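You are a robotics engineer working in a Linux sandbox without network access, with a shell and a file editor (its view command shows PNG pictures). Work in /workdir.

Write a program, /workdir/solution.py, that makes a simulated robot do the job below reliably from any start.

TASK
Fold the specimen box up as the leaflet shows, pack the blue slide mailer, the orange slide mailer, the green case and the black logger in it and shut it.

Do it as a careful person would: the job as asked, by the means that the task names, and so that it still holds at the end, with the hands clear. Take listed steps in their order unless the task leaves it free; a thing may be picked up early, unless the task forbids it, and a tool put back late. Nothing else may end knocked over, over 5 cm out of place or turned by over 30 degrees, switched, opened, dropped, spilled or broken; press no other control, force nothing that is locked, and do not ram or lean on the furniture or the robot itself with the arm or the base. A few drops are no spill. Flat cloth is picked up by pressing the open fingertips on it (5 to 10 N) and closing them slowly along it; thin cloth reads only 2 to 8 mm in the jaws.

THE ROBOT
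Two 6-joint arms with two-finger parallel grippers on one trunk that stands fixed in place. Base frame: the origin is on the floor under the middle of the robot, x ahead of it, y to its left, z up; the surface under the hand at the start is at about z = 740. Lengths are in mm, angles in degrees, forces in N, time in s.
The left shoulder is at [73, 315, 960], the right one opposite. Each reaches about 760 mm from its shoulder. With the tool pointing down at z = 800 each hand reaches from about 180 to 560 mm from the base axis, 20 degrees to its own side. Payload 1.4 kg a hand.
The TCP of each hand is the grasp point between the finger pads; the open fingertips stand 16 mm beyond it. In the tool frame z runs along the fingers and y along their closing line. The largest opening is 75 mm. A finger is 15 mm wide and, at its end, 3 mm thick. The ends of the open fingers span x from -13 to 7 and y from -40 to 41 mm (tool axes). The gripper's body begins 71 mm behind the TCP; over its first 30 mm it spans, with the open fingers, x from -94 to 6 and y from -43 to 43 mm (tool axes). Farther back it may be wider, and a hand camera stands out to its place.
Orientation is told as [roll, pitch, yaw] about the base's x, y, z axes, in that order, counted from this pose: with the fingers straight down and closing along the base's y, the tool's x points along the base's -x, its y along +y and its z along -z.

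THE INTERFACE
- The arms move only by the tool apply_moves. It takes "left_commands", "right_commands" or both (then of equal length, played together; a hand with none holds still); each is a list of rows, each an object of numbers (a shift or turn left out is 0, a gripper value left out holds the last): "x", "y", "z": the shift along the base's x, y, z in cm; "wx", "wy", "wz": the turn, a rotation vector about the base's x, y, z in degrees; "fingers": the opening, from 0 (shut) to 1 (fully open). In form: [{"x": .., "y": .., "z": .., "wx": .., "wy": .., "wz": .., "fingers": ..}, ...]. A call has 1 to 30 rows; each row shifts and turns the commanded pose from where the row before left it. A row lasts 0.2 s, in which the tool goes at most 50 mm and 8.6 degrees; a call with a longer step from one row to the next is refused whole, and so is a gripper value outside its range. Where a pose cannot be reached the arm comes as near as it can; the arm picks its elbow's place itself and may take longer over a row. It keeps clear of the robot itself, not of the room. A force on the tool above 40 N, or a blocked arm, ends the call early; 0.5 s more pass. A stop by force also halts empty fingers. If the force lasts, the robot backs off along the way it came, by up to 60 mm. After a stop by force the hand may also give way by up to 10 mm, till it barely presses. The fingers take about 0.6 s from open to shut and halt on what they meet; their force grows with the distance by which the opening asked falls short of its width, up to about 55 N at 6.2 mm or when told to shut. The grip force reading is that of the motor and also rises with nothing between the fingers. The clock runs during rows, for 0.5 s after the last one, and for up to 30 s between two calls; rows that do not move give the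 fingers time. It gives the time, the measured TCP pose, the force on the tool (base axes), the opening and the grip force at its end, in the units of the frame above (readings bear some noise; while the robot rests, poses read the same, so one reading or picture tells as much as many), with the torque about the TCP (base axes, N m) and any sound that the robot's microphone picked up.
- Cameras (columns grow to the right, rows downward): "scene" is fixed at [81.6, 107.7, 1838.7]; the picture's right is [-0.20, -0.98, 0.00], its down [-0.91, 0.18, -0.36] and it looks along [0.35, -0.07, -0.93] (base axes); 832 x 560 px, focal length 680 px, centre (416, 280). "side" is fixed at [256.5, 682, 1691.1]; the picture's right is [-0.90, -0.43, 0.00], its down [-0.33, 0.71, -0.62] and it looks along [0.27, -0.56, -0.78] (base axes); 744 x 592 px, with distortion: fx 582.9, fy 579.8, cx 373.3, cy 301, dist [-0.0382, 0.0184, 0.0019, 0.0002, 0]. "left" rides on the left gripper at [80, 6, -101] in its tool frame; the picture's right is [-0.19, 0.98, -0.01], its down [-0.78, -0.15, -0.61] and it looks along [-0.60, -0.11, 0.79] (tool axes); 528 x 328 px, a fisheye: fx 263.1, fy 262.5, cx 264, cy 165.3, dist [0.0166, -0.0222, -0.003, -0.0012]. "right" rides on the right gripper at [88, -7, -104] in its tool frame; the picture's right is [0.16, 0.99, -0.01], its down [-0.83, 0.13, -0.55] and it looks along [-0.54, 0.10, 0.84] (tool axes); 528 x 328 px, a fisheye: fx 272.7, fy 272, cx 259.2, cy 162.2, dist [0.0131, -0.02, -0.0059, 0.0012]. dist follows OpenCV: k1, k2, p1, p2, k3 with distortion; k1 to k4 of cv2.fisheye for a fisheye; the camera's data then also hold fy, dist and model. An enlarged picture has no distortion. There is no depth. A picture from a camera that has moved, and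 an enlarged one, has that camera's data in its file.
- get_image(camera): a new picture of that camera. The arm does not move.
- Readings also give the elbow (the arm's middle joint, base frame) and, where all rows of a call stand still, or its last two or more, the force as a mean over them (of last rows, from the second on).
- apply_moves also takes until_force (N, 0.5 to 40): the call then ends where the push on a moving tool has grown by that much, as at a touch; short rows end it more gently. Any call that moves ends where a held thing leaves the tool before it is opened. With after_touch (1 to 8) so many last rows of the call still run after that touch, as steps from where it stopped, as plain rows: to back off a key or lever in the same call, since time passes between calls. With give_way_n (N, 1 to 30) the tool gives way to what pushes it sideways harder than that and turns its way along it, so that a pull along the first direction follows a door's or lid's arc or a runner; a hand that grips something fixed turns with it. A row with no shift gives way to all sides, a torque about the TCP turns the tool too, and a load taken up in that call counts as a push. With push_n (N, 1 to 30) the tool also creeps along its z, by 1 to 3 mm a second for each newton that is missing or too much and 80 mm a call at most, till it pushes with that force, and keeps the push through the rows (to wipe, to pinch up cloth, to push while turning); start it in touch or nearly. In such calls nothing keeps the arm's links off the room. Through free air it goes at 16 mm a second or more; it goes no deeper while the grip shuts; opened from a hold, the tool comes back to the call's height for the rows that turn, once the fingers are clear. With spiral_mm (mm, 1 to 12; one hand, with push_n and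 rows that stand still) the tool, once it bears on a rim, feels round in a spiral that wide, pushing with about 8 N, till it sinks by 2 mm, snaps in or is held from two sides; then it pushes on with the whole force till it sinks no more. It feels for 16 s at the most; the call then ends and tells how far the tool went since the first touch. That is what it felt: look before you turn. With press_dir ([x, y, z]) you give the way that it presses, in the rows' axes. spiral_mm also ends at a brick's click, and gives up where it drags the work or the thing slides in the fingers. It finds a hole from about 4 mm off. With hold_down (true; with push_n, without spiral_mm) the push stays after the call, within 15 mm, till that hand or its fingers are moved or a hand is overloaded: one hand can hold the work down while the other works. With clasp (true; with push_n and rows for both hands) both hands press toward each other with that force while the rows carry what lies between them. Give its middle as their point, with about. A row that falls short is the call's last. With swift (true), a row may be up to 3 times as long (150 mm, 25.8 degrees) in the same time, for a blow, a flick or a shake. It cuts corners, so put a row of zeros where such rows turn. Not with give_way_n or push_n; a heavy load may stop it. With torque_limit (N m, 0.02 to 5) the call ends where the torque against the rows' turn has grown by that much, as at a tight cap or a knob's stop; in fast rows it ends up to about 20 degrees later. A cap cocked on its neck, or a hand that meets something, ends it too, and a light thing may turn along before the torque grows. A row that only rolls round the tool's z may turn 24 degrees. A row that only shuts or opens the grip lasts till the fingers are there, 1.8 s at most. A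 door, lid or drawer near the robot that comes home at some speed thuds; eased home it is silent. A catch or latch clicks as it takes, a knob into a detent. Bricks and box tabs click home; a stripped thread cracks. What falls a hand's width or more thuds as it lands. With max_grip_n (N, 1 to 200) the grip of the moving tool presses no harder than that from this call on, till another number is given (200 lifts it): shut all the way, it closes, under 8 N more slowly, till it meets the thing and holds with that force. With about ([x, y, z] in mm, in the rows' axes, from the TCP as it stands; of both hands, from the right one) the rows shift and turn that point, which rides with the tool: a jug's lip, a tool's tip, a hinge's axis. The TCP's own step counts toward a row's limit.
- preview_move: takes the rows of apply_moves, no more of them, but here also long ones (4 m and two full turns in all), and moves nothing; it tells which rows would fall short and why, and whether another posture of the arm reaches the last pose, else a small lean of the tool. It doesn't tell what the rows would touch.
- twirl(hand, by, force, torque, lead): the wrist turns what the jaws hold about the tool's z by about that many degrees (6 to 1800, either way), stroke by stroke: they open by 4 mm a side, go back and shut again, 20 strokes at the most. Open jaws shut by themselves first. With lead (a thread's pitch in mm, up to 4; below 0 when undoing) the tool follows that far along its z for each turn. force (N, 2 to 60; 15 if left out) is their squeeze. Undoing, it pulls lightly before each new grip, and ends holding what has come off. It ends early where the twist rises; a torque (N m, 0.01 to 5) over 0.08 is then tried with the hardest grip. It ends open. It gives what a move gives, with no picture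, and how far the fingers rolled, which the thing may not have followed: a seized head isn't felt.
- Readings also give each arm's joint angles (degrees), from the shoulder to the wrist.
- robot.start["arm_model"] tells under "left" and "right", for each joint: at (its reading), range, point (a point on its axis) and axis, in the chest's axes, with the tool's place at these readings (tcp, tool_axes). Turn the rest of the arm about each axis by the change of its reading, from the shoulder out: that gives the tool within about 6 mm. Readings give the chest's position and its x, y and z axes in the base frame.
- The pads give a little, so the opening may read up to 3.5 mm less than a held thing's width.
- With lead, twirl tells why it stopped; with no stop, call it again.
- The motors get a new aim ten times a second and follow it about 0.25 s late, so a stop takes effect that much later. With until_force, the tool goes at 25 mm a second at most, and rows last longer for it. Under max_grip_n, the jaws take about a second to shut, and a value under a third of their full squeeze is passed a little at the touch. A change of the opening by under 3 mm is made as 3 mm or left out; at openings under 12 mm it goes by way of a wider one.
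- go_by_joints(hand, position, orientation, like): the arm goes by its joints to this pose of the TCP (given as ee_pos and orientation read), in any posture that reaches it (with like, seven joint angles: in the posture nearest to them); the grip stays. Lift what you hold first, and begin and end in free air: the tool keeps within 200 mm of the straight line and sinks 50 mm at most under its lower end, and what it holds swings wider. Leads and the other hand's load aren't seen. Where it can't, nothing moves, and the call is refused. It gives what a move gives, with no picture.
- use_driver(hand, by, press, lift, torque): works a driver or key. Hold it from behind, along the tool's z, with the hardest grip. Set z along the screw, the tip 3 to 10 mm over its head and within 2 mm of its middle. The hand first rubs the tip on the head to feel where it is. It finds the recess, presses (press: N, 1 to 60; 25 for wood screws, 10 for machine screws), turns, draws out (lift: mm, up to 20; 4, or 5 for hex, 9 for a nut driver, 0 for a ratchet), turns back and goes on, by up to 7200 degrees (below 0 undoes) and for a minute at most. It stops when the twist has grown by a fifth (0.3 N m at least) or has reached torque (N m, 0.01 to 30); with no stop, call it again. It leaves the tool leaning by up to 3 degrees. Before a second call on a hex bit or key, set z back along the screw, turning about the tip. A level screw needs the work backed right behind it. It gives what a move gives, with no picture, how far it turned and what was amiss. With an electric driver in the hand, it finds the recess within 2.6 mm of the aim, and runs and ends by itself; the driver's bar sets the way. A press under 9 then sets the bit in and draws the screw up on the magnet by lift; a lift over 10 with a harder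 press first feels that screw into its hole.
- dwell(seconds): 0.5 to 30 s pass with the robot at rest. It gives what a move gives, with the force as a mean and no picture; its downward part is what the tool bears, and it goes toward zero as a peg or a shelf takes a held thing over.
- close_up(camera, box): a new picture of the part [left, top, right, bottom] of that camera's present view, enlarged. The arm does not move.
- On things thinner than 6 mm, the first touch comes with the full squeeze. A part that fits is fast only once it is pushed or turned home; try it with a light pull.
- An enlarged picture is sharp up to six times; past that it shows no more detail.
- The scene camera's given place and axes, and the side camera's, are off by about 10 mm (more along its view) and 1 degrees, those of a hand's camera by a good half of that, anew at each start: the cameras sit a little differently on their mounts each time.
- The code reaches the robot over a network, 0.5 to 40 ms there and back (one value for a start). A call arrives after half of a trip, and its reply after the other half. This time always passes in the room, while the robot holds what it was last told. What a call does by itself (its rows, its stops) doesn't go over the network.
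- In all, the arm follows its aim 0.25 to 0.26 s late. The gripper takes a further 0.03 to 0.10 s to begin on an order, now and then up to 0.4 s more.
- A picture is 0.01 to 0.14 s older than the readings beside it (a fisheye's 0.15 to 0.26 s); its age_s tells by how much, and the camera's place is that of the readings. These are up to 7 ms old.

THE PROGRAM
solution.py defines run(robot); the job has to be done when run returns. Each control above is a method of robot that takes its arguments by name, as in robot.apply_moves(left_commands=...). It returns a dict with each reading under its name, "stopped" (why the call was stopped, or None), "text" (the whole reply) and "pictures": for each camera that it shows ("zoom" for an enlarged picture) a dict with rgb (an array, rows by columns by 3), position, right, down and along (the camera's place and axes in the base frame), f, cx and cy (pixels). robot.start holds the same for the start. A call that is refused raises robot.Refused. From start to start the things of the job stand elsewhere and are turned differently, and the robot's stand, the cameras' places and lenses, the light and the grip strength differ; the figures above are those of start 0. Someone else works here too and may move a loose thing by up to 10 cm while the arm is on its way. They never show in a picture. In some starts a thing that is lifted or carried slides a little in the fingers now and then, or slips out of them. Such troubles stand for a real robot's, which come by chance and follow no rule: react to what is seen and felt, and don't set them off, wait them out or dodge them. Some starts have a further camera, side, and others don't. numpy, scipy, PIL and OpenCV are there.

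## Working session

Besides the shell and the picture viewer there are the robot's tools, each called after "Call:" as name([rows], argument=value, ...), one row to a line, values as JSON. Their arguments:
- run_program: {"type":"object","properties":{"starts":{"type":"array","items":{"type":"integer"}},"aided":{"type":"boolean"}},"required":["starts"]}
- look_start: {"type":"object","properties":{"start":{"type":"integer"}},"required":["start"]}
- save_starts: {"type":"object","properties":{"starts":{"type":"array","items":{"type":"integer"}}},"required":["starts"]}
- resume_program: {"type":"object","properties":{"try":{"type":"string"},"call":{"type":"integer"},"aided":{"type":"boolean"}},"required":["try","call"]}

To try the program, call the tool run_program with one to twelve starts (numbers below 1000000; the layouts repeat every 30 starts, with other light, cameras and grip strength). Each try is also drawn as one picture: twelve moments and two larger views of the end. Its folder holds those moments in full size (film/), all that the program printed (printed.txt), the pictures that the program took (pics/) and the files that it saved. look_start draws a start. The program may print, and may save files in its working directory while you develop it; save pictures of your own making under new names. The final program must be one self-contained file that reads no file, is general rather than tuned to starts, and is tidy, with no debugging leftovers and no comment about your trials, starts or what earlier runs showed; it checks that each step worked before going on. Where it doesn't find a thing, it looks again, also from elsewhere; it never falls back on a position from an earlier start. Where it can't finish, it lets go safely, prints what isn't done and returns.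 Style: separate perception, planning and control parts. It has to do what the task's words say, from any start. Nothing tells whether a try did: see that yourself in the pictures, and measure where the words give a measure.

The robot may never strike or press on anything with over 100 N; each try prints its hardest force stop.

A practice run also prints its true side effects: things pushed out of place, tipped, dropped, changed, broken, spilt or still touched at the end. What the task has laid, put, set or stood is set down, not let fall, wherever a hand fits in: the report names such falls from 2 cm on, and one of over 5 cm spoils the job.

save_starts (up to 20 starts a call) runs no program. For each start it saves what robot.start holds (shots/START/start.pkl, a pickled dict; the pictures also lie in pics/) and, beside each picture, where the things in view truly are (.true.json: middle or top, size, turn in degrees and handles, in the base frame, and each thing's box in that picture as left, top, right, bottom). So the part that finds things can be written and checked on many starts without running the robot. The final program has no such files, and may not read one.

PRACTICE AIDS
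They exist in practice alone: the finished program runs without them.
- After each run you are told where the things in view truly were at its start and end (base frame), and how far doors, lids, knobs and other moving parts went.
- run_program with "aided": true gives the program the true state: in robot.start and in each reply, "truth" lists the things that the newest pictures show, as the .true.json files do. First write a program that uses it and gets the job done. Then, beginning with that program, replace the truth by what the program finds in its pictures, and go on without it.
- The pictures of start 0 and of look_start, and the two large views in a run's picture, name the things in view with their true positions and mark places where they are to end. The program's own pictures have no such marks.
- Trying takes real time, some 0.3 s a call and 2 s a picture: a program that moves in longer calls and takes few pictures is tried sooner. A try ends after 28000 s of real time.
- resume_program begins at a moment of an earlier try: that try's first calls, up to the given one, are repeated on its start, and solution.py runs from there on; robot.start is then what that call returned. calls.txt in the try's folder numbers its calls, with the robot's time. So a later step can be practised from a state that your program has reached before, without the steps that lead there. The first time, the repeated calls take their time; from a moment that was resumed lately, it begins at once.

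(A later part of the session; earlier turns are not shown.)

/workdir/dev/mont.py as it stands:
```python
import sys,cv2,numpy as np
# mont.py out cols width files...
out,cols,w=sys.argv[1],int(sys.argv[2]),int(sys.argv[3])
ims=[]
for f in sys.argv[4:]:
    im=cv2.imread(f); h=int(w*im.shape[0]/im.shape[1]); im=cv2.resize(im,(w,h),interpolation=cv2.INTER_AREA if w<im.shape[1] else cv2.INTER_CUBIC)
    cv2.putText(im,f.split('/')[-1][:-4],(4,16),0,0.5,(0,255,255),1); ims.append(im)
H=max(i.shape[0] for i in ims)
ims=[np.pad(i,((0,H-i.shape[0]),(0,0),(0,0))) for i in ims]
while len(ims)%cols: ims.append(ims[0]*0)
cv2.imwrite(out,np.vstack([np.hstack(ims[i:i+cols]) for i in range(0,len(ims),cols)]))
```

View /workdir/pics/m2.png

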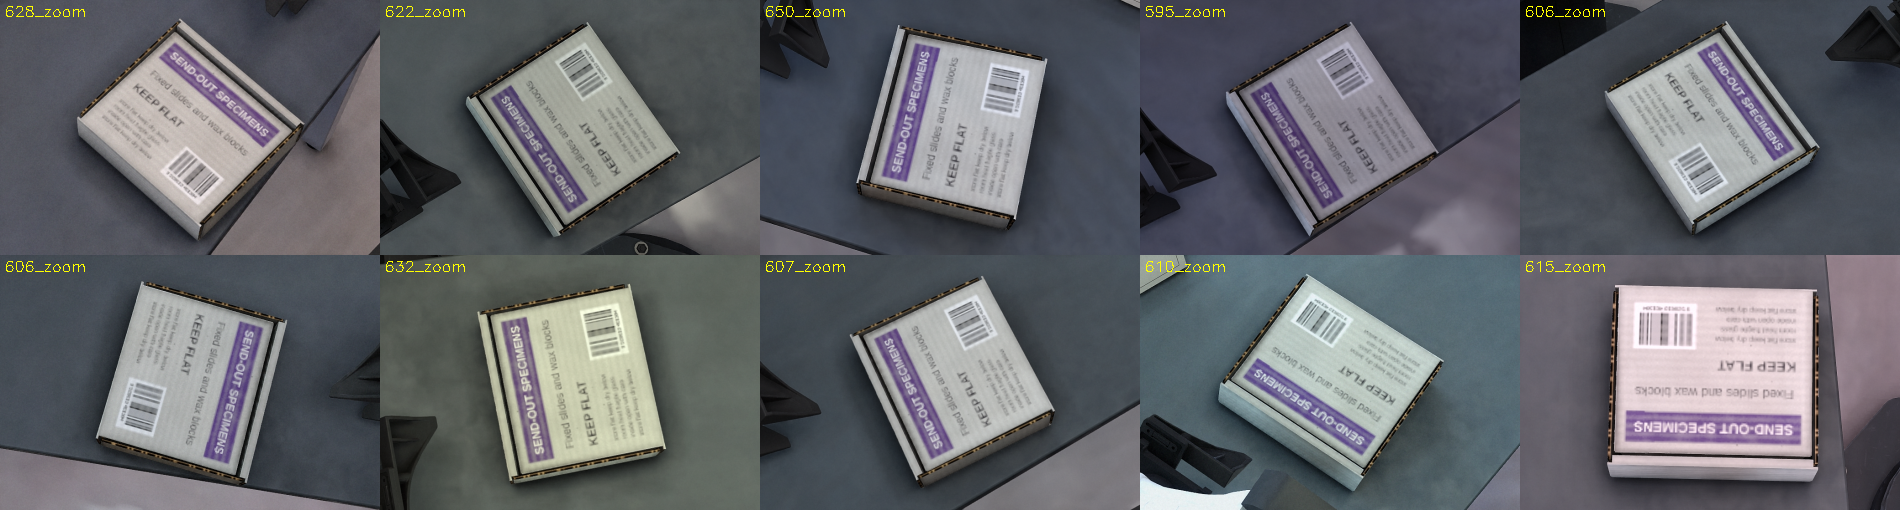

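Call:
run_program(starts=[1160,1161,1162,1163,1164,1165,1166,1167,1168,1169])

```text
start 1160: the program ran to its end; ended at 1219 s after 567 calls; force stops 0; side effects: none; picture: runs/069_start1160/film.png
truly, at the start (base frame, mm): specimen box middle [418.0, 150.0, 738.0], turned 161.0 degrees; blue slide mailer middle [459.0, -247.0, 747.0], turned -116.0 degrees; specimen box inside top [417.0, 149.0, 740.0], turned 161.0 degrees; orange slide mailer middle [646.0, 371.0, 747.0], turned 28.0 degrees; green case middle [318.0, 368.0, 746.0], turned 150.0 degrees; black logger middle [504.0, 410.0, 746.0], turned 154.0 degrees; specimen box right lid wing middle [249.0, -17.0, 738.0], turned to 0.0 degrees (shut 90.0, open 0.0); specimen box right back ear middle [273.0, 86.0, 738.0], turned to 0.0 degrees (shut 90.0, open 0.0); specimen box lid middle [351.0, -48.0, 738.0], turned to -0.0 degrees (shut 90.0, open 0.0); specimen box back wall middle [384.0, 49.0, 738.0], turned to -0.0 degrees (shut 90.0, open 0.0); specimen box right front ear middle [341.0, 289.0, 738.0], turned to -0.0 degrees (shut 90.0, open 0.0); specimen box lid flap middle [320.0, -140.0, 738.0], turned to 0.0 degrees (shut 90.0, open 0.0); specimen box right side middle [307.0, 188.0, 738.0], turned to 0.0 degrees (shut 90.0, open 0.0); specimen box front wall middle [452.0, 252.0, 738.0], turned to -0.0 degrees (shut 90.0, open 0.0); specimen box wall top middle [461.0, 279.0, 738.0], turned to -0.0 degrees (shut 90.0, open 0.0); specimen box inner wall middle [470.0, 306.0, 738.0], turned to -0.0 degrees (shut 90.0, open 0.0)
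truly, at the end (base frame, mm): specimen box middle [408.0, 3.0, 738.0], turned -180.0 degrees; blue slide mailer middle [437.0, -31.0, 750.0], turned 180.0 degrees; specimen box inside top [408.0, 1.0, 740.0], turned -180.0 degrees; orange slide mailer middle [426.0, 30.0, 750.0], turned 1.0 degrees; green case middle [364.0, -31.0, 749.0], turned -180.0 degrees; black logger middle [365.0, 31.0, 749.0], turned 90.0 degrees; specimen box right front ear middle [346.0, 81.0, 764.0], turned to 89.6 degrees (shut 90.0, open 0.0); specimen box right back ear middle [346.0, -76.0, 764.0], turned to 89.5 degrees (shut 90.0, open 0.0); specimen box wall top middle [408.0, 81.0, 790.0], turned to 87.2 degrees (shut 90.0, open 0.0); specimen box front wall middle [408.0, 84.0, 764.0], turned to 89.5 degrees (shut 90.0, open 0.0); specimen box back wall middle [409.0, -80.0, 764.0], turned to 87.7 degrees (shut 90.0, open 0.0); specimen box inner wall middle [408.0, 77.0, 765.0], turned to 92.2 degrees (shut 90.0, open 0.0); specimen box lid flap middle [408.0, 73.0, 762.0], turned to 84.7 degrees (shut 90.0, open 0.0); specimen box left front ear middle [470.0, 81.0, 764.0], turned to 89.6 degrees (shut 90.0, open 0.0); specimen box left back ear middle [472.0, -76.0, 764.0], turned to 89.5 degrees (shut 90.0, open 0.0)
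truly, parts that move: specimen box right lid wing turns from 90 (shut) to 0 (open) degrees: 0 at the start, 0 to 149.8 on the way, 88.7 at the end; specimen box right back ear turns from 90 (shut) to 0 (open) degrees: 0 at the start, -21.3 to 157.6 on the way, 89.5 at the end; specimen box lid turns from 90 (shut) to 0 (open) degrees: -0 at the start, -2.1 to 94.8 on the way, 94.8 at the end; specimen box back wall turns from 90 (shut) to 0 (open) degrees: -0 at the start, -12.6 to 89.2 on the way, 87.7 at the end; specimen box right front ear turns from 90 (shut) to 0 (open) degrees: -0 at the start, -21 to 157 on the way, 89.6 at the end; specimen box lid flap turns from 90 (shut) to 0 (open) degrees: 0 at the start, -12.6 to 100.5 on the way, 84.7 at the end; specimen box right side turns from 90 (shut) to 0 (open) degrees: 0 at the start, 0 to 145.3 on the way, 89.7 at the end; specimen box front wall turns from 90 (shut) to 0 (open) degrees: -0 at the start, -0.4 to 90.5 on the way, 89.5 at the end
The box is folded, packed and shut.

start 1161: the program ran to its end; ended at 1328 s after 605 calls; force stops 0; side effects: none; picture: runs/069_start1161/film.png
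truly, at the start (base frame, mm): specimen box middle [361.0, 237.0, 737.0], turned 157.0 degrees; blue slide mailer middle [219.0, 503.0, 744.0], turned -140.0 degrees; specimen box inside top [360.0, 236.0, 739.0], turned 157.0 degrees; orange slide mailer middle [372.0, 519.0, 744.0], turned -113.0 degrees; green case middle [440.0, -101.0, 746.0], turned 56.0 degrees; black logger middle [467.0, 467.0, 745.0], turned 17.0 degrees; specimen box lid middle [280.0, 44.0, 737.0], turned to -0.0 degrees (shut 90.0, open 0.0); specimen box lid flap middle [242.0, -46.0, 737.0], turned to 0.0 degrees (shut 90.0, open 0.0); specimen box right front ear middle [294.0, 382.0, 737.0], turned to -0.0 degrees (shut 90.0, open 0.0); specimen box wall top middle [413.0, 363.0, 737.0], turned to -0.0 degrees (shut 90.0, open 0.0); specimen box inner wall middle [424.0, 389.0, 737.0], turned to -0.0 degrees (shut 90.0, open 0.0); specimen box left lid wing middle [377.0, 0.0, 737.0], turned to 0.0 degrees (shut 90.0, open 0.0); specimen box front wall middle [402.0, 336.0, 737.0], turned to -0.0 degrees (shut 90.0, open 0.0); specimen box right lid wing middle [180.0, 83.0, 737.0], turned to 0.0 degrees (shut 90.0, open 0.0); specimen box back wall middle [319.0, 138.0, 737.0], turned to -0.0 degrees (shut 90.0, open 0.0); specimen box right side middle [252.0, 283.0, 737.0], turned to 0.0 degrees (shut 90.0, open 0.0)
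truly, at the end (base frame, mm): specimen box middle [412.0, 7.0, 737.0], turned -179.0 degrees; blue slide mailer middle [440.0, -20.0, 747.0], turned 1.0 degrees; specimen box inside top [412.0, 5.0, 739.0], turned -179.0 degrees; orange slide mailer middle [438.0, 31.0, 747.0], turned -178.0 degrees; green case middle [369.0, -27.0, 749.0], turned 1.0 degrees; black logger middle [367.0, 36.0, 748.0], turned -88.0 degrees; specimen box right front ear middle [348.0, 84.0, 763.0], turned to 89.6 degrees (shut 90.0, open 0.0); specimen box right back ear middle [351.0, -73.0, 763.0], turned to 89.5 degrees (shut 90.0, open 0.0); specimen box wall top middle [410.0, 85.0, 789.0], turned to 89.4 degrees (shut 90.0, open 0.0); specimen box front wall middle [410.0, 89.0, 763.0], turned to 89.5 degrees (shut 90.0, open 0.0); specimen box inner wall middle [410.0, 82.0, 763.0], turned to 90.7 degrees (shut 90.0, open 0.0); specimen box back wall middle [414.0, -76.0, 763.0], turned to 87.7 degrees (shut 90.0, open 0.0); specimen box lid flap middle [410.0, 77.0, 761.0], turned to 84.0 degrees (shut 90.0, open 0.0); leaflet middle [672.0, 318.0, 869.0], turned -87.0 degrees; specimen box left front ear middle [472.0, 87.0, 763.0], turned to 89.6 degrees (shut 90.0, open 0.0); specimen box left back ear middle [477.0, -70.0, 763.0], turned to 89.5 degrees (shut 90.0, open 0.0)
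truly, parts that move: specimen box lid turns from 90 (shut) to 0 (open) degrees: -0 at the start, -2 to 94.6 on the way, 94.6 at the end; specimen box lid flap turns from 90 (shut) to 0 (open) degrees: 0 at the start, -15.6 to 112.3 on the way, 84 at the end; specimen box right front ear turns from 90 (shut) to 0 (open) degrees: -0 at the start, -22.4 to 157.1 on the way, 89.6 at the end; specimen box wall top turns from 90 (shut) to 0 (open) degrees: -0 at the start, -0.1 to 98.2 on the way, 89.4 at the end; specimen box inner wall turns from 90 (shut) to 0 (open) degrees: -0 at the start, -0 to 106.6 on the way, 90.7 at the end; specimen box left lid wing turns from 90 (shut) to 0 (open) degrees: 0 at the start, 0 to 155.1 on the way, 91.6 at the end; specimen box front wall turns from 90 (shut) to 0 (open) degrees: -0 at the start, -0.5 to 90.5 on the way, 89.5 at the end; specimen box right lid wing turns from 90 (shut) to 0 (open) degrees: 0 at the start, 0 to 151.8 on the way, 89.9 at the end
The box is folded, packed and shut.

start 1162: the program ran to its end; ended at 1316 s after 594 calls; force stops 0; side effects: none; picture: runs/069_start1162/film.png
truly, at the start (base frame, mm): specimen box middle [375.0, 224.0, 745.0], turned 172.0 degrees; blue slide mailer middle [370.0, 566.0, 753.0], turned 7.0 degrees; specimen box inside top [374.0, 223.0, 747.0], turned 172.0 degrees; orange slide mailer middle [421.0, 469.0, 753.0], turned 81.0 degrees; green case middle [490.0, 550.0, 753.0], turned -49.0 degrees; black logger middle [464.0, -250.0, 752.0], turned 179.0 degrees; specimen box right lid wing middle [240.0, 28.0, 745.0], turned to 0.0 degrees (shut 90.0, open 0.0); specimen box lid middle [346.0, 17.0, 745.0], turned to 0.0 degrees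 (shut 90.0, open 0.0); specimen box lid flap middle [333.0, -80.0, 745.0], turned to 0.0 degrees (shut 90.0, open 0.0); specimen box right back ear middle [244.0, 134.0, 745.0], turned to 0.0 degrees (shut 90.0, open 0.0); specimen box back wall middle [360.0, 118.0, 745.0], turned to -0.0 degrees (shut 90.0, open 0.0); specimen box left lid wing middle [451.0, -1.0, 745.0], turned to 0.0 degrees (shut 90.0, open 0.0); specimen box left back ear middle [476.0, 103.0, 745.0], turned to 0.0 degrees (shut 90.0, open 0.0); specimen box right side middle [259.0, 240.0, 745.0], turned to 0.0 degrees (shut 90.0, open 0.0); specimen box right front ear middle [273.0, 347.0, 745.0], turned to -0.0 degrees (shut 90.0, open 0.0); specimen box left side middle [491.0, 208.0, 745.0], turned to 0.0 degrees (shut 90.0, open 0.0)
truly, at the end (base frame, mm): specimen box middle [407.0, 5.0, 745.0], turned 179.0 degrees; blue slide mailer middle [435.0, -23.0, 756.0], turned -1.0 degrees; specimen box inside top [407.0, 3.0, 747.0], turned 179.0 degrees; orange slide mailer middle [436.0, 29.0, 756.0], turned -1.0 degrees; green case middle [364.0, -26.0, 756.0], turned 0.0 degrees; black logger middle [364.0, 34.0, 755.0], turned -90.0 degrees; specimen box right front ear middle [345.0, 84.0, 771.0], turned to 89.6 degrees (shut 90.0, open 0.0); specimen box right back ear middle [343.0, -73.0, 771.0], turned to 89.5 degrees (shut 90.0, open 0.0); specimen box wall top middle [408.0, 84.0, 796.0], turned to 90.1 degrees (shut 90.0, open 0.0); specimen box front wall middle [408.0, 87.0, 771.0], turned to 89.4 degrees (shut 90.0, open 0.0); specimen box back wall middle [406.0, -78.0, 771.0], turned to 87.7 degrees (shut 90.0, open 0.0); specimen box inner wall middle [408.0, 80.0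, 771.0], turned to 89.1 degrees (shut 90.0, open 0.0); specimen box lid flap middle [408.0, 75.0, 769.0], turned to 84.8 degrees (shut 90.0, open 0.0); specimen box left front ear middle [470.0, 83.0, 771.0], turned to 89.6 degrees (shut 90.0, open 0.0); specimen box left back ear middle [469.0, -74.0, 771.0], turned to 89.5 degrees (shut 90.0, open 0.0)
truly, parts that move: specimen box right lid wing turns from 90 (shut) to 0 (open) degrees: 0 at the start, 0 to 153 on the way, 90.6 at the end; specimen box lid turns from 90 (shut) to 0 (open) degrees: 0 at the start, -1.9 to 94.8 on the way, 94.8 at the end; specimen box lid flap turns from 90 (shut) to 0 (open) degrees: 0 at the start, -19 to 102.4 on the way, 84.8 at the end; specimen box right back ear turns from 90 (shut) to 0 (open) degrees: 0 at the start, -27.8 to 158.1 on the way, 89.5 at the end; specimen box back wall turns from 90 (shut) to 0 (open) degrees: -0 at the start, -9 to 89.1 on the way, 87.7 at the end; specimen box left lid wing turns from 90 (shut) to 0 (open) degrees: 0 at the start, 0 to 153.7 on the way, 90.9 at the end; specimen box left back ear turns from 90 (shut) to 0 (open) degrees: 0 at the start, -26.3 to 158.4 on the way, 89.5 at the end; specimen box right side turns from 90 (shut) to 0 (open) degrees: 0 at the start, 0 to 147.6 on the way, 89.7 at the end
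The box is folded, packed and shut.

start 1163: the program ran to its end; ended at 1249 s after 568 calls; force stops 0; side effects: none; picture: runs/069_start1163/film.png
truly, at the start (base frame, mm): specimen box middle [347.0, 115.0, 732.0], turned 169.0 degrees; blue slide mailer middle [294.0, 415.0, 740.0], turned 139.0 degrees; specimen box inside top [347.0, 113.0, 733.0], turned 169.0 degrees; orange slide mailer middle [438.0, 344.0, 740.0], turned 154.0 degrees; green case middle [248.0, 326.0, 739.0], turned -121.0 degrees; black logger middle [484.0, -155.0, 739.0], turned 81.0 degrees; specimen box back wall middle [327.0, 10.0, 732.0], turned to -0.0 degrees (shut 90.0, open 0.0); specimen box right back ear middle [212.0, 33.0, 732.0], turned to 0.0 degrees (shut 90.0, open 0.0); specimen box lid middle [307.0, -90.0, 732.0], turned to -0.0 degrees (shut 90.0, open 0.0); specimen box right lid wing middle [202.0, -73.0, 732.0], turned to 0.0 degrees (shut 90.0, open 0.0); specimen box right side middle [233.0, 138.0, 732.0], turned to -0.0 degrees (shut 90.0, open 0.0); specimen box left back ear middle [442.0, -12.0, 732.0], turned to 0.0 degrees (shut 90.0, open 0.0); specimen box inner wall middle [379.0, 276.0, 732.0], turned to -0.0 degrees (shut 90.0, open 0.0); specimen box left lid wing middle [411.0, -114.0, 732.0], turned to 0.0 degrees (shut 90.0, open 0.0); specimen box lid flap middle [288.0, -186.0, 732.0], turned to 0.0 degrees (shut 90.0, open 0.0); specimen box wall top middle [374.0, 248.0, 732.0], turned to -0.0 degrees (shut 90.0, open 0.0)
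truly, at the end (base frame, mm): specimen box middle [399.0, 4.0, 732.0], turned -179.0 degrees; blue slide mailer middle [427.0, -28.0, 743.0], turned -179.0 degrees; specimen box inside top [399.0, 2.0, 733.0], turned -179.0 degrees; orange slide mailer middle [422.0, 25.0, 743.0], turned -179.0 degrees; green case middle [354.0, -30.0, 742.0], turned 1.0 degrees; black logger middle [354.0, 27.0, 742.0], turned 91.0 degrees; specimen box right front ear middle [335.0, 81.0, 757.0], turned to 89.6 degrees (shut 90.0, open 0.0); specimen box wall top middle [397.0, 82.0, 783.0], turned to 89.2 degrees (shut 90.0, open 0.0); specimen box right back ear middle [337.0, -76.0, 757.0], turned to 89.5 degrees (shut 90.0, open 0.0); specimen box front wall middle [397.0, 86.0, 757.0], turned to 89.4 degrees (shut 90.0, open 0.0); specimen box inner wall middle [397.0, 79.0, 758.0], turned to 90.1 degrees (shut 90.0, open 0.0); specimen box back wall middle [400.0, -79.0, 757.0], turned to 87.7 degrees (shut 90.0, open 0.0); specimen box lid flap middle [397.0, 74.0, 755.0], turned to 84.9 degrees (shut 90.0, open 0.0); specimen box left front ear middle [459.0, 84.0, 757.0], turned to 89.6 degrees (shut 90.0, open 0.0); specimen box left back ear middle [463.0, -73.0, 757.0], turned to 89.5 degrees (shut 90.0, open 0.0)
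truly, parts that move: specimen box back wall turns from 90 (shut) to 0 (open) degrees: -0 at the start, -13 to 90.5 on the way, 87.7 at the end; specimen box right back ear turns from 90 (shut) to 0 (open) degrees: 0 at the start, -24.4 to 157.6 on the way, 89.5 at the end; specimen box lid turns from 90 (shut) to 0 (open) degrees: -0 at the start, -1.6 to 94.8 on the way, 94.8 at the end; specimen box right lid wing turns from 90 (shut) to 0 (open) degrees: 0 at the start, 0 to 152.7 on the way, 90.4 at the end; specimen box right side turns from 90 (shut) to 0 (open) degrees: -0 at the start, -0 to 146.4 on the way, 89.7 at the end; specimen box left back ear turns from 90 (shut) to 0 (open) degrees: 0 at the start, -24.9 to 157.8 on the way, 89.5 at the end; specimen box inner wall turns from 90 (shut) to 0 (open) degrees: -0 at the start, -0 to 100.1 on the way, 90.1 at the end; specimen box left lid wing turns from 90 (shut) to 0 (open) degrees: 0 at the start, 0 to 153.5 on the way, 90.8 at the end
The box is folded, packed and shut.

start 1164: the program ran to its end; ended at 1258 s after 575 calls; force stops 0; side effects: none; picture: runs/069_start1164/film.png
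truly, at the start (base frame, mm): specimen box middle [451.0, 157.0, 744.0], turned 176.0 degrees; blue slide mailer middle [662.0, 308.0, 751.0], turned 91.0 degrees; specimen box inside top [451.0, 155.0, 746.0], turned 176.0 degrees; orange slide mailer middle [453.0, 486.0, 751.0], turned -33.0 degrees; green case middle [306.0, -284.0, 751.0], turned -111.0 degrees; black logger middle [536.0, 380.0, 752.0], turned -7.0 degrees; specimen box right front ear middle [342.0, 272.0, 744.0], turned to -0.0 degrees (shut 90.0, open 0.0); specimen box right side middle [334.0, 165.0, 744.0], turned to 0.0 degrees (shut 90.0, open 0.0); specimen box right lid wing middle [330.0, -48.0, 744.0], turned to 0.0 degrees (shut 90.0, open 0.0); specimen box right back ear middle [327.0, 59.0, 744.0], turned to 0.0 degrees (shut 90.0, open 0.0); specimen box front wall middle [459.0, 264.0, 744.0], turned to -0.0 degrees (shut 90.0, open 0.0); specimen box wall top middle [461.0, 293.0, 744.0], turned to -0.0 degrees (shut 90.0, open 0.0); specimen box inner wall middle [463.0, 321.0, 744.0], turned to -0.0 degrees (shut 90.0, open 0.0); specimen box lid middle [436.0, -52.0, 744.0], turned to 0.0 degrees (shut 90.0, open 0.0); specimen box back wall middle [444.0, 50.0, 744.0], turned to -0.0 degrees (shut 90.0, open 0.0); specimen box lid flap middle [430.0, -149.0, 744.0], turned to 0.0 degrees (shut 90.0, open 0.0)
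truly, at the end (base frame, mm): specimen box middle [402.0, -2.0, 744.0], turned -180.0 degrees; blue slide mailer middle [431.0, -30.0, 754.0], turned -180.0 degrees; specimen box inside top [402.0, -4.0, 746.0], turned -180.0 degrees; orange slide mailer middle [428.0, 20.0, 754.0], turned 0.0 degrees; green case middle [356.0, -36.0, 754.0], turned 1.0 degrees; black logger middle [358.0, 26.0, 755.0], turned -90.0 degrees; specimen box right back ear middle [339.0, -81.0, 770.0], turned to 89.5 degrees (shut 90.0, open 0.0); specimen box right front ear middle [339.0, 76.0, 770.0], turned to 89.6 degrees (shut 90.0, open 0.0); specimen box wall top middle [402.0, 77.0, 795.0], turned to 88.6 degrees (shut 90.0, open 0.0); specimen box front wall middle [402.0, 80.0, 770.0], turned to 89.4 degrees (shut 90.0, open 0.0); specimen box back wall middle [402.0, -85.0, 770.0], turned to 87.7 degrees (shut 90.0, open 0.0); specimen box inner wall middle [402.0, 73.0, 770.0], turned to 90.8 degrees (shut 90.0, open 0.0); specimen box lid flap middle [402.0, 68.0, 767.0], turned to 84.8 degrees (shut 90.0, open 0.0); specimen box left front ear middle [464.0, 77.0, 770.0], turned to 89.6 degrees (shut 90.0, open 0.0); specimen box left back ear middle [465.0, -80.0, 770.0], turned to 89.5 degrees (shut 90.0, open 0.0)
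truly, parts that move: specimen box right front ear turns from 90 (shut) to 0 (open) degrees: -0 at the start, -23.1 to 157.3 on the way, 89.6 at the end; specimen box right side turns from 90 (shut) to 0 (open) degrees: 0 at the start, -0.1 to 146.1 on the way, 89.7 at the end; specimen box right lid wing turns from 90 (shut) to 0 (open) degrees: 0 at the start, 0 to 152.9 on the way, 90.4 at the end; specimen box right back ear turns from 90 (shut) to 0 (open) degrees: 0 at the start, -23.5 to 158.3 on the way, 89.5 at the end; specimen box front wall turns from 90 (shut) to 0 (open) degrees: -0 at the start, -1 to 90.5 on the way, 89.4 at the end; specimen box wall top turns from 90 (shut) to 0 (open) degrees: -0 at the start, -0.1 to 97.9 on the way, 88.6 at the end; specimen box inner wall turns from 90 (shut) to 0 (open) degrees: -0 at the start, -0 to 106.7 on the way, 90.8 at the end; specimen box lid turns from 90 (shut) to 0 (open) degrees: 0 at the start, -1.7 to 94.8 on the way, 94.8 at the end
The box is folded, packed and shut.

start 1165: the program ran to its end; ended at 1300 s after 595 calls; force stops 0; side effects: none; picture: runs/069_start1165/film.png
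truly, at the start (base frame, mm): specimen box middle [510.0, 248.0, 736.0], turned -172.0 degrees; blue slide mailer middle [357.0, 478.0, 743.0], turned 58.0 degrees; specimen box inside top [510.0, 247.0, 737.0], turned -172.0 degrees; orange slide mailer middle [391.0, -173.0, 743.0], turned 41.0 degrees; green case middle [503.0, 547.0, 744.0], turned -118.0 degrees; black logger middle [610.0, 482.0, 743.0], turned -69.0 degrees; specimen box right lid wing middle [433.0, 23.0, 736.0], turned to 0.0 degrees (shut 90.0, open 0.0); specimen box right front ear middle [380.0, 339.0, 736.0], turned to -0.0 degrees (shut 90.0, open 0.0); specimen box right back ear middle [408.0, 127.0, 736.0], turned to 0.0 degrees (shut 90.0, open 0.0); specimen box right side middle [394.0, 233.0, 736.0], turned to 0.0 degrees (shut 90.0, open 0.0); specimen box front wall middle [496.0, 355.0, 736.0], turned to -0.0 degrees (shut 90.0, open 0.0); specimen box lid middle [538.0, 41.0, 736.0], turned to 0.0 degrees (shut 90.0, open 0.0); specimen box wall top middle [492.0, 383.0, 736.0], turned to -0.0 degrees (shut 90.0, open 0.0); specimen box inner wall middle [488.0, 411.0, 736.0], turned to -0.0 degrees (shut 90.0, open 0.0); specimen box back wall middle [524.0, 142.0, 736.0], turned to -0.0 degrees (shut 90.0, open 0.0); specimen box lid flap middle [551.0, -56.0, 736.0], turned to 0.0 degrees (shut 90.0, open 0.0)
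truly, at the end (base frame, mm): specimen box middle [407.0, 3.0, 736.0], turned -180.0 degrees; blue slide mailer middle [438.0, -24.0, 746.0], turned 0.0 degrees; specimen box inside top [407.0, 2.0, 737.0], turned -180.0 degrees; orange slide mailer middle [436.0, 26.0, 746.0], turned 1.0 degrees; green case middle [359.0, -24.0, 747.0], turned 180.0 degrees; black logger middle [363.0, 31.0, 746.0], turned 90.0 degrees; specimen box right front ear middle [344.0, 82.0, 761.0], turned to 89.6 degrees (shut 90.0, open 0.0); specimen box wall top middle [406.0, 82.0, 787.0], turned to 88.8 degrees (shut 90.0, open 0.0); specimen box right back ear middle [344.0, -75.0, 761.0], turned to 89.5 degrees (shut 90.0, open 0.0); specimen box front wall middle [406.0, 85.0, 761.0], turned to 89.4 degrees (shut 90.0, open 0.0); specimen box inner wall middle [406.0, 78.0, 762.0], turned to 90.6 degrees (shut 90.0, open 0.0); specimen box back wall middle [407.0, -79.0, 761.0], turned to 87.7 degrees (shut 90.0, open 0.0); specimen box lid flap middle [406.0, 74.0, 759.0], turned to 84.7 degrees (shut 90.0, open 0.0); specimen box left front ear middle [469.0, 82.0, 761.0], turned to 89.6 degrees (shut 90.0, open 0.0); specimen box left back ear middle [470.0, -75.0, 761.0], turned to 89.5 degrees (shut 90.0, open 0.0)
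truly, parts that move: specimen box right lid wing turns from 90 (shut) to 0 (open) degrees: 0 at the start, 0 to 150.9 on the way, 89.4 at the end; specimen box right front ear turns from 90 (shut) to 0 (open) degrees: -0 at the start, -25.4 to 157.1 on the way, 89.6 at the end; specimen box right back ear turns from 90 (shut) to 0 (open) degrees: 0 at the start, -25.7 to 158.2 on the way, 89.5 at the end; specimen box right side turns from 90 (shut) to 0 (open) degrees: 0 at the start, 0 to 146.8 on the way, 89.7 at the end; specimen box front wall turns from 90 (shut) to 0 (open) degrees: -0 at the start, -0.7 to 90.6 on the way, 89.4 at the end; specimen box lid turns from 90 (shut) to 0 (open) degrees: 0 at the start, -2 to 94.8 on the way, 94.8 at the end; specimen box wall top turns from 90 (shut) to 0 (open) degrees: -0 at the start, -0.1 to 98.2 on the way, 88.8 at the end; specimen box inner wall turns from 90 (shut) to 0 (open) degrees: -0 at the start, -0 to 109.3 on the way, 90.6 at the end
The box is folded, packed and shut.

start 1166: the program ran to its end; ended at 1296 s after 604 calls; force stops 0; side effects: none; picture: runs/069_start1166/film.png
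truly, at the start (base frame, mm): specimen box middle [512.0, 73.0, 747.0], turned 151.0 degrees; blue slide mailer middle [447.0, 480.0, 755.0], turned -19.0 degrees; specimen box inside top [511.0, 72.0, 748.0], turned 151.0 degrees; orange slide mailer middle [611.0, -309.0, 755.0], turned 143.0 degrees; green case middle [492.0, 387.0, 755.0], turned 26.0 degrees; black logger middle [670.0, 359.0, 754.0], turned -84.0 degrees; specimen box right lid wing middle [316.0, -62.0, 747.0], turned to 0.0 degrees (shut 90.0, open 0.0); specimen box right back ear middle [358.0, 36.0, 747.0], turned to 0.0 degrees (shut 90.0, open 0.0); specimen box lid middle [411.0, -110.0, 747.0], turned to -0.0 degrees (shut 90.0, open 0.0); specimen box right front ear middle [460.0, 224.0, 747.0], turned to -0.0 degrees (shut 90.0, open 0.0); specimen box back wall middle [460.0, -21.0, 747.0], turned to -0.0 degrees (shut 90.0, open 0.0); specimen box lid flap middle [364.0, -196.0, 747.0], turned to 0.0 degrees (shut 90.0, open 0.0); specimen box right side middle [409.0, 129.0, 747.0], turned to 0.0 degrees (shut 90.0, open 0.0); specimen box left lid wing middle [503.0, -165.0, 747.0], turned to 0.0 degrees (shut 90.0, open 0.0); specimen box front wall middle [563.0, 167.0, 747.0], turned to -0.0 degrees (shut 90.0, open 0.0); specimen box wall top middle [577.0, 193.0, 747.0], turned to -0.0 degrees (shut 90.0, open 0.0)
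truly, at the end (base frame, mm): specimen box middle [449.0, -4.0, 747.0], turned 179.0 degrees; blue slide mailer middle [474.0, -36.0, 758.0], turned -3.0 degrees; specimen box inside top [449.0, -5.0, 748.0], turned 179.0 degrees; orange slide mailer middle [474.0, 14.0, 758.0], turned 179.0 degrees; green case middle [403.0, -34.0, 758.0], turned -2.0 degrees; black logger middle [406.0, 24.0, 757.0], turned 88.0 degrees; specimen box right back ear middle [384.0, -81.0, 773.0], turned to 89.5 degrees (shut 90.0, open 0.0); specimen box right front ear middle [388.0, 76.0, 773.0], turned to 89.6 degrees (shut 90.0, open 0.0); specimen box wall top middle [451.0, 75.0, 798.0], turned to 87.6 degrees (shut 90.0, open 0.0); specimen box back wall middle [447.0, -86.0, 773.0], turned to 87.6 degrees (shut 90.0, open 0.0); specimen box front wall middle [451.0, 78.0, 773.0], turned to 89.5 degrees (shut 90.0, open 0.0); specimen box inner wall middle [451.0, 71.0, 773.0], turned to 92.6 degrees (shut 90.0, open 0.0); specimen box lid flap middle [451.0, 67.0, 771.0], turned to 83.9 degrees (shut 90.0, open 0.0)
truly, parts that move: specimen box right lid wing turns from 90 (shut) to 0 (open) degrees: 0 at the start, 0 to 153.7 on the way, 91 at the end; specimen box right back ear turns from 90 (shut) to 0 (open) degrees: 0 at the start, -21.3 to 158.1 on the way, 89.5 at the end; specimen box lid turns from 90 (shut) to 0 (open) degrees: -0 at the start, -1.8 to 94.6 on the way, 94.6 at the end; specimen box right front ear turns from 90 (shut) to 0 (open) degrees: -0 at the start, -21 to 157.6 on the way, 89.6 at the end; specimen box back wall turns from 90 (shut) to 0 (open) degrees: -0 at the start, -11.1 to 90.5 on the way, 87.6 at the end; specimen box lid flap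 turns from 90 (shut) to 0 (open) degrees: 0 at the start, -20.9 to 101.8 on the way, 83.9 at the end; specimen box right side turns from 90 (shut) to 0 (open) degrees: 0 at the start, -1 to 145.3 on the way, 89.7 at the end; specimen box left lid wing turns from 90 (shut) to 0 (open) degrees: 0 at the start, 0 to 152.7 on the way, 90.5 at the end
The box is folded, packed and shut.

start 1167: the program ran to its end; ended at 1197 s after 558 calls; force stops 0; side effects: none; picture: runs/069_start1167/film.png
truly, at the start (base frame, mm): specimen box middle [415.0, 81.0, 736.0], turned 174.0 degrees; blue slide mailer middle [442.0, 451.0, 744.0], turned 148.0 degrees; specimen box inside top [415.0, 79.0, 737.0], turned 174.0 degrees; orange slide mailer middle [634.0, 418.0, 744.0], turned 144.0 degrees; green case middle [400.0, -279.0, 744.0], turned 169.0 degrees; black logger middle [630.0, 163.0, 743.0], turned -153.0 degrees; specimen box right back ear middle [287.0, -13.0, 736.0], turned to 0.0 degrees (shut 90.0, open 0.0); specimen box inner wall middle [431.0, 245.0, 736.0], turned to -0.0 degrees (shut 90.0, open 0.0); specimen box right lid wing middle [287.0, -120.0, 736.0], turned to 0.0 degrees (shut 90.0, open 0.0); specimen box wall top middle [429.0, 216.0, 736.0], turned to -0.0 degrees (shut 90.0, open 0.0); specimen box right front ear middle [309.0, 200.0, 736.0], turned to -0.0 degrees (shut 90.0, open 0.0); specimen box front wall middle [426.0, 188.0, 736.0], turned to -0.0 degrees (shut 90.0, open 0.0); specimen box back wall middle [404.0, -26.0, 736.0], turned to -0.0 degrees (shut 90.0, open 0.0); specimen box right side middle [298.0, 93.0, 736.0], turned to 0.0 degrees (shut 90.0, open 0.0); specimen box lid middle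 [393.0, -127.0, 736.0], turned to 0.0 degrees (shut 90.0, open 0.0); specimen box left front ear middle [542.0, 176.0, 736.0], turned to -0.0 degrees (shut 90.0, open 0.0)
truly, at the end (base frame, mm): specimen box middle [406.0, 6.0, 736.0], turned 180.0 degrees; blue slide mailer middle [436.0, -22.0, 747.0], turned 180.0 degrees; specimen box inside top [406.0, 4.0, 737.0], turned 180.0 degrees; orange slide mailer middle [425.0, 33.0, 747.0], turned 179.0 degrees; green case middle [361.0, -28.0, 747.0], turned 180.0 degrees; black logger middle [362.0, 36.0, 746.0], turned 91.0 degrees; specimen box right front ear middle [344.0, 84.0, 762.0], turned to 89.6 degrees (shut 90.0, open 0.0); specimen box wall top middle [406.0, 84.0, 787.0], turned to 89.9 degrees (shut 90.0, open 0.0); specimen box right back ear middle [343.0, -73.0, 762.0], turned to 89.5 degrees (shut 90.0, open 0.0); specimen box front wall middle [406.0, 87.0, 762.0], turned to 89.4 degrees (shut 90.0, open 0.0); specimen box back wall middle [406.0, -77.0, 762.0], turned to 87.7 degrees (shut 90.0, open 0.0); specimen box inner wall middle [406.0, 80.0, 762.0], turned to 89.3 degrees (shut 90.0, open 0.0); specimen box lid flap middle [406.0, 76.0, 759.0], turned to 84.9 degrees (shut 90.0, open 0.0); specimen box left front ear middle [468.0, 84.0, 762.0], turned to 89.6 degrees (shut 90.0, open 0.0); specimen box left back ear middle [469.0, -73.0, 762.0], turned to 89.5 degrees (shut 90.0, open 0.0)
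truly, parts that move: specimen box right back ear turns from 90 (shut) to 0 (open) degrees: 0 at the start, -22.8 to 158 on the way, 89.5 at the end; specimen box inner wall turns from 90 (shut) to 0 (open) degrees: -0 at the start, -0 to 101 on the way, 89.3 at the end; specimen box right lid wing turns from 90 (shut) to 0 (open) degrees: 0 at the start, 0 to 153.9 on the way, 90.9 at the end; specimen box wall top turns from 90 (shut) to 0 (open) degrees: -0 at the start, -0 to 98.1 on the way, 89.9 at the end; specimen box right front ear turns from 90 (shut) to 0 (open) degrees: -0 at the start, -22.5 to 156.6 on the way, 89.6 at the end; specimen box front wall turns from 90 (shut) to 0 (open) degrees: -0 at the start, -0.7 to 90.6 on the way, 89.4 at the end; specimen box back wall turns from 90 (shut) to 0 (open) degrees: -0 at the start, -11.8 to 89.3 on the way, 87.7 at the end; specimen box right side turns from 90 (shut) to 0 (open) degrees: 0 at the start, 0 to 145.8 on the way, 89.7 at the end
The box is folded, packed and shut.

start 1168: the program ran to its end; ended at 1388 s after 632 calls; force stops 0; side effects: none; picture: runs/069_start1168/film.png
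truly, at the start (base frame, mm): specimen box middle [495.0, 15.0, 732.0], turned 164.0 degrees; blue slide mailer middle [650.0, 287.0, 739.0], turned -75.0 degrees; specimen box inside top [494.0, 14.0, 733.0], turned 164.0 degrees; orange slide mailer middle [555.0, 232.0, 739.0], turned 161.0 degrees; green case middle [646.0, -380.0, 739.0], turned 147.0 degrees; black logger middle [435.0, 299.0, 739.0], turned 66.0 degrees; specimen box right front ear middle [412.0, 151.0, 732.0], turned to -0.0 degrees (shut 90.0, open 0.0); specimen box right back ear middle [353.0, -55.0, 732.0], turned to 0.0 degrees (shut 90.0, open 0.0); specimen box right lid wing middle [334.0, -160.0, 732.0], turned to 0.0 degrees (shut 90.0, open 0.0); specimen box right side middle [382.0, 48.0, 732.0], turned to -0.0 degrees (shut 90.0, open 0.0); specimen box inner wall middle [540.0, 173.0, 732.0], turned to -0.0 degrees (shut 90.0, open 0.0); specimen box wall top middle [532.0, 146.0, 732.0], turned to -0.0 degrees (shut 90.0, open 0.0); specimen box front wall middle [524.0, 118.0, 732.0], turned to -0.0 degrees (shut 90.0, open 0.0); specimen box lid middle [437.0, -186.0, 732.0], turned to -0.0 degrees (shut 90.0, open 0.0); specimen box back wall middle [465.0, -88.0, 732.0], turned to -0.0 degrees (shut 90.0, open 0.0); specimen box lid flap middle [410.0, -280.0, 732.0], turned to 0.0 degrees (shut 90.0, open 0.0)
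truly, at the end (base frame, mm): specimen box middle [455.0, 8.0, 732.0], turned -179.0 degrees; blue slide mailer middle [488.0, -21.0, 751.0], turned 0.0 degrees; specimen box inside top [455.0, 6.0, 733.0], turned -179.0 degrees; orange slide mailer middle [479.0, 33.0, 742.0], turned -180.0 degrees; green case middle [418.0, -28.0, 742.0], turned 0.0 degrees; specimen box right front ear middle [392.0, 85.0, 757.0], turned to 89.6 degrees (shut 90.0, open 0.0); specimen box right back ear middle [393.0, -72.0, 757.0], turned to 89.5 degrees (shut 90.0, open 0.0); specimen box wall top middle [454.0, 86.0, 783.0], turned to 88.2 degrees (shut 90.0, open 0.0); specimen box front wall middle [454.0, 89.0, 757.0], turned to 89.4 degrees (shut 90.0, open 0.0); specimen box inner wall middle [455.0, 82.0, 758.0], turned to 91.0 degrees (shut 90.0, open 0.0); specimen box lid flap middle [455.0, 78.0, 755.0], turned to 84.9 degrees (shut 90.0, open 0.0); specimen box back wall middle [456.0, -75.0, 757.0], turned to 87.7 degrees (shut 90.0, open 0.0)
truly, parts that move: specimen box right front ear turns from 90 (shut) to 0 (open) degrees: -0 at the start, -27.8 to 156.5 on the way, 89.6 at the end; specimen box right back ear turns from 90 (shut) to 0 (open) degrees: 0 at the start, -27.8 to 157.8 on the way, 89.5 at the end; specimen box right lid wing turns from 90 (shut) to 0 (open) degrees: 0 at the start, 0 to 153.8 on the way, 91 at the end; specimen box right side turns from 90 (shut) to 0 (open) degrees: -0 at the start, -1.3 to 148 on the way, 89.7 at the end; specimen box inner wall turns from 90 (shut) to 0 (open) degrees: -0 at the start, -0 to 107.1 on the way, 91 at the end; specimen box wall top turns from 90 (shut) to 0 (open) degrees: -0 at the start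, -0.1 to 98.1 on the way, 88.2 at the end; specimen box front wall turns from 90 (shut) to 0 (open) degrees: -0 at the start, -0.5 to 90.6 on the way, 89.4 at the end; specimen box lid turns from 90 (shut) to 0 (open) degrees: -0 at the start, -1.7 to 94.8 on the way, 94.8 at the end
The box is folded, packed and shut.

start 1169: the program ran to its end; ended at 1263 s after 586 calls; force stops 0; side effects: none; picture: runs/069_start1169/film.png
truly, at the start (base frame, mm): specimen box middle [503.0, 174.0, 751.0], turned -157.0 degrees; blue slide mailer middle [455.0, 601.0, 759.0], turned 124.0 degrees; specimen box inside top [503.0, 173.0, 753.0], turned -157.0 degrees; orange slide mailer middle [300.0, 365.0, 759.0], turned 150.0 degrees; green case middle [335.0, -74.0, 759.0], turned -153.0 degrees; black logger middle [575.0, 446.0, 758.0], turned 109.0 degrees; specimen box right side middle [395.0, 128.0, 751.0], turned to 0.0 degrees (shut 90.0, open 0.0); specimen box right back ear middle [437.0, 30.0, 751.0], turned to 0.0 degrees (shut 90.0, open 0.0); specimen box right front ear middle [353.0, 227.0, 751.0], turned to -0.0 degrees (shut 90.0, open 0.0); specimen box inner wall middle [438.0, 326.0, 751.0], turned to -0.0 degrees (shut 90.0, open 0.0); specimen box right lid wing middle [489.0, -63.0, 751.0], turned to 0.0 degrees (shut 90.0, open 0.0); specimen box wall top middle [449.0, 299.0, 751.0], turned to -0.0 degrees (shut 90.0, open 0.0); specimen box front wall middle [460.0, 273.0, 751.0], turned to -0.0 degrees (shut 90.0, open 0.0); specimen box back wall middle [545.0, 76.0, 751.0], turned to -0.0 degrees (shut 90.0, open 0.0); specimen box lid middle [585.0, -18.0, 751.0], turned to 0.0 degrees (shut 90.0, open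 0.0); specimen box left front ear middle [568.0, 319.0, 751.0], turned to -0.0 degrees (shut 90.0, open 0.0)
truly, at the end (base frame, mm): specimen box middle [395.0, 0.0, 751.0], turned 180.0 degrees; blue slide mailer middle [427.0, -29.0, 762.0], turned 180.0 degrees; specimen box inside top [395.0, -2.0, 753.0], turned 180.0 degrees; orange slide mailer middle [420.0, 24.0, 762.0], turned 180.0 degrees; green case middle [350.0, -34.0, 762.0], turned -180.0 degrees; black logger middle [352.0, 29.0, 761.0], turned -90.0 degrees; specimen box right front ear middle [333.0, 78.0, 777.0], turned to 89.6 degrees (shut 90.0, open 0.0); specimen box right back ear middle [332.0, -79.0, 777.0], turned to 89.5 degrees (shut 90.0, open 0.0); specimen box wall top middle [395.0, 78.0, 803.0], turned to 87.2 degrees (shut 90.0, open 0.0); specimen box front wall middle [395.0, 82.0, 777.0], turned to 89.5 degrees (shut 90.0, open 0.0); specimen box inner wall middle [395.0, 75.0, 778.0], turned to 93.3 degrees (shut 90.0, open 0.0); specimen box back wall middle [395.0, -83.0, 777.0], turned to 87.6 degrees (shut 90.0, open 0.0); specimen box lid flap middle [395.0, 71.0, 775.0], turned to 83.7 degrees (shut 90.0, open 0.0); specimen box left front ear middle [458.0, 78.0, 777.0], turned to 89.6 degrees (shut 90.0, open 0.0); specimen box left back ear middle [458.0, -79.0, 777.0], turned to 89.5 degrees (shut 90.0, open 0.0)
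truly, parts that move: specimen box right side turns from 90 (shut) to 0 (open) degrees: 0 at the start, -0.1 to 146.3 on the way, 89.7 at the end; specimen box right back ear turns from 90 (shut) to 0 (open) degrees: 0 at the start, -24.1 to 157.7 on the way, 89.5 at the end; specimen box right front ear turns from 90 (shut) to 0 (open) degrees: -0 at the start, -23.8 to 156.9 on the way, 89.6 at the end; specimen box inner wall turns from 90 (shut) to 0 (open) degrees: -0 at the start, -0 to 108.9 on the way, 93.3 at the end; specimen box right lid wing turns from 90 (shut) to 0 (open) degrees: 0 at the start, 0 to 151.1 on the way, 89.5 at the end; specimen box wall top turns from 90 (shut) to 0 (open) degrees: -0 at the start, -0.1 to 98.2 on the way, 87.2 at the end; specimen box front wall turns from 90 (shut) to 0 (open) degrees: -0 at the start, -0.8 to 90.6 on the way, 89.5 at the end; specimen box back wall turns from 90 (shut) to 0 (open) degrees: -0 at the start, -11.4 to 89.8 on the way, 87.6 at the end
The box is folded, packed and shut.
```

```bash
cd /workdir && python3 dev/mont.py pics/m.png 6 300 $(ls -v runs/069_start1168/pics/*.png | tail -42) && echo ok; cat runs/069_start1168/printed.txt
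```

```text
ok
The box is folded, packed and shut.
```

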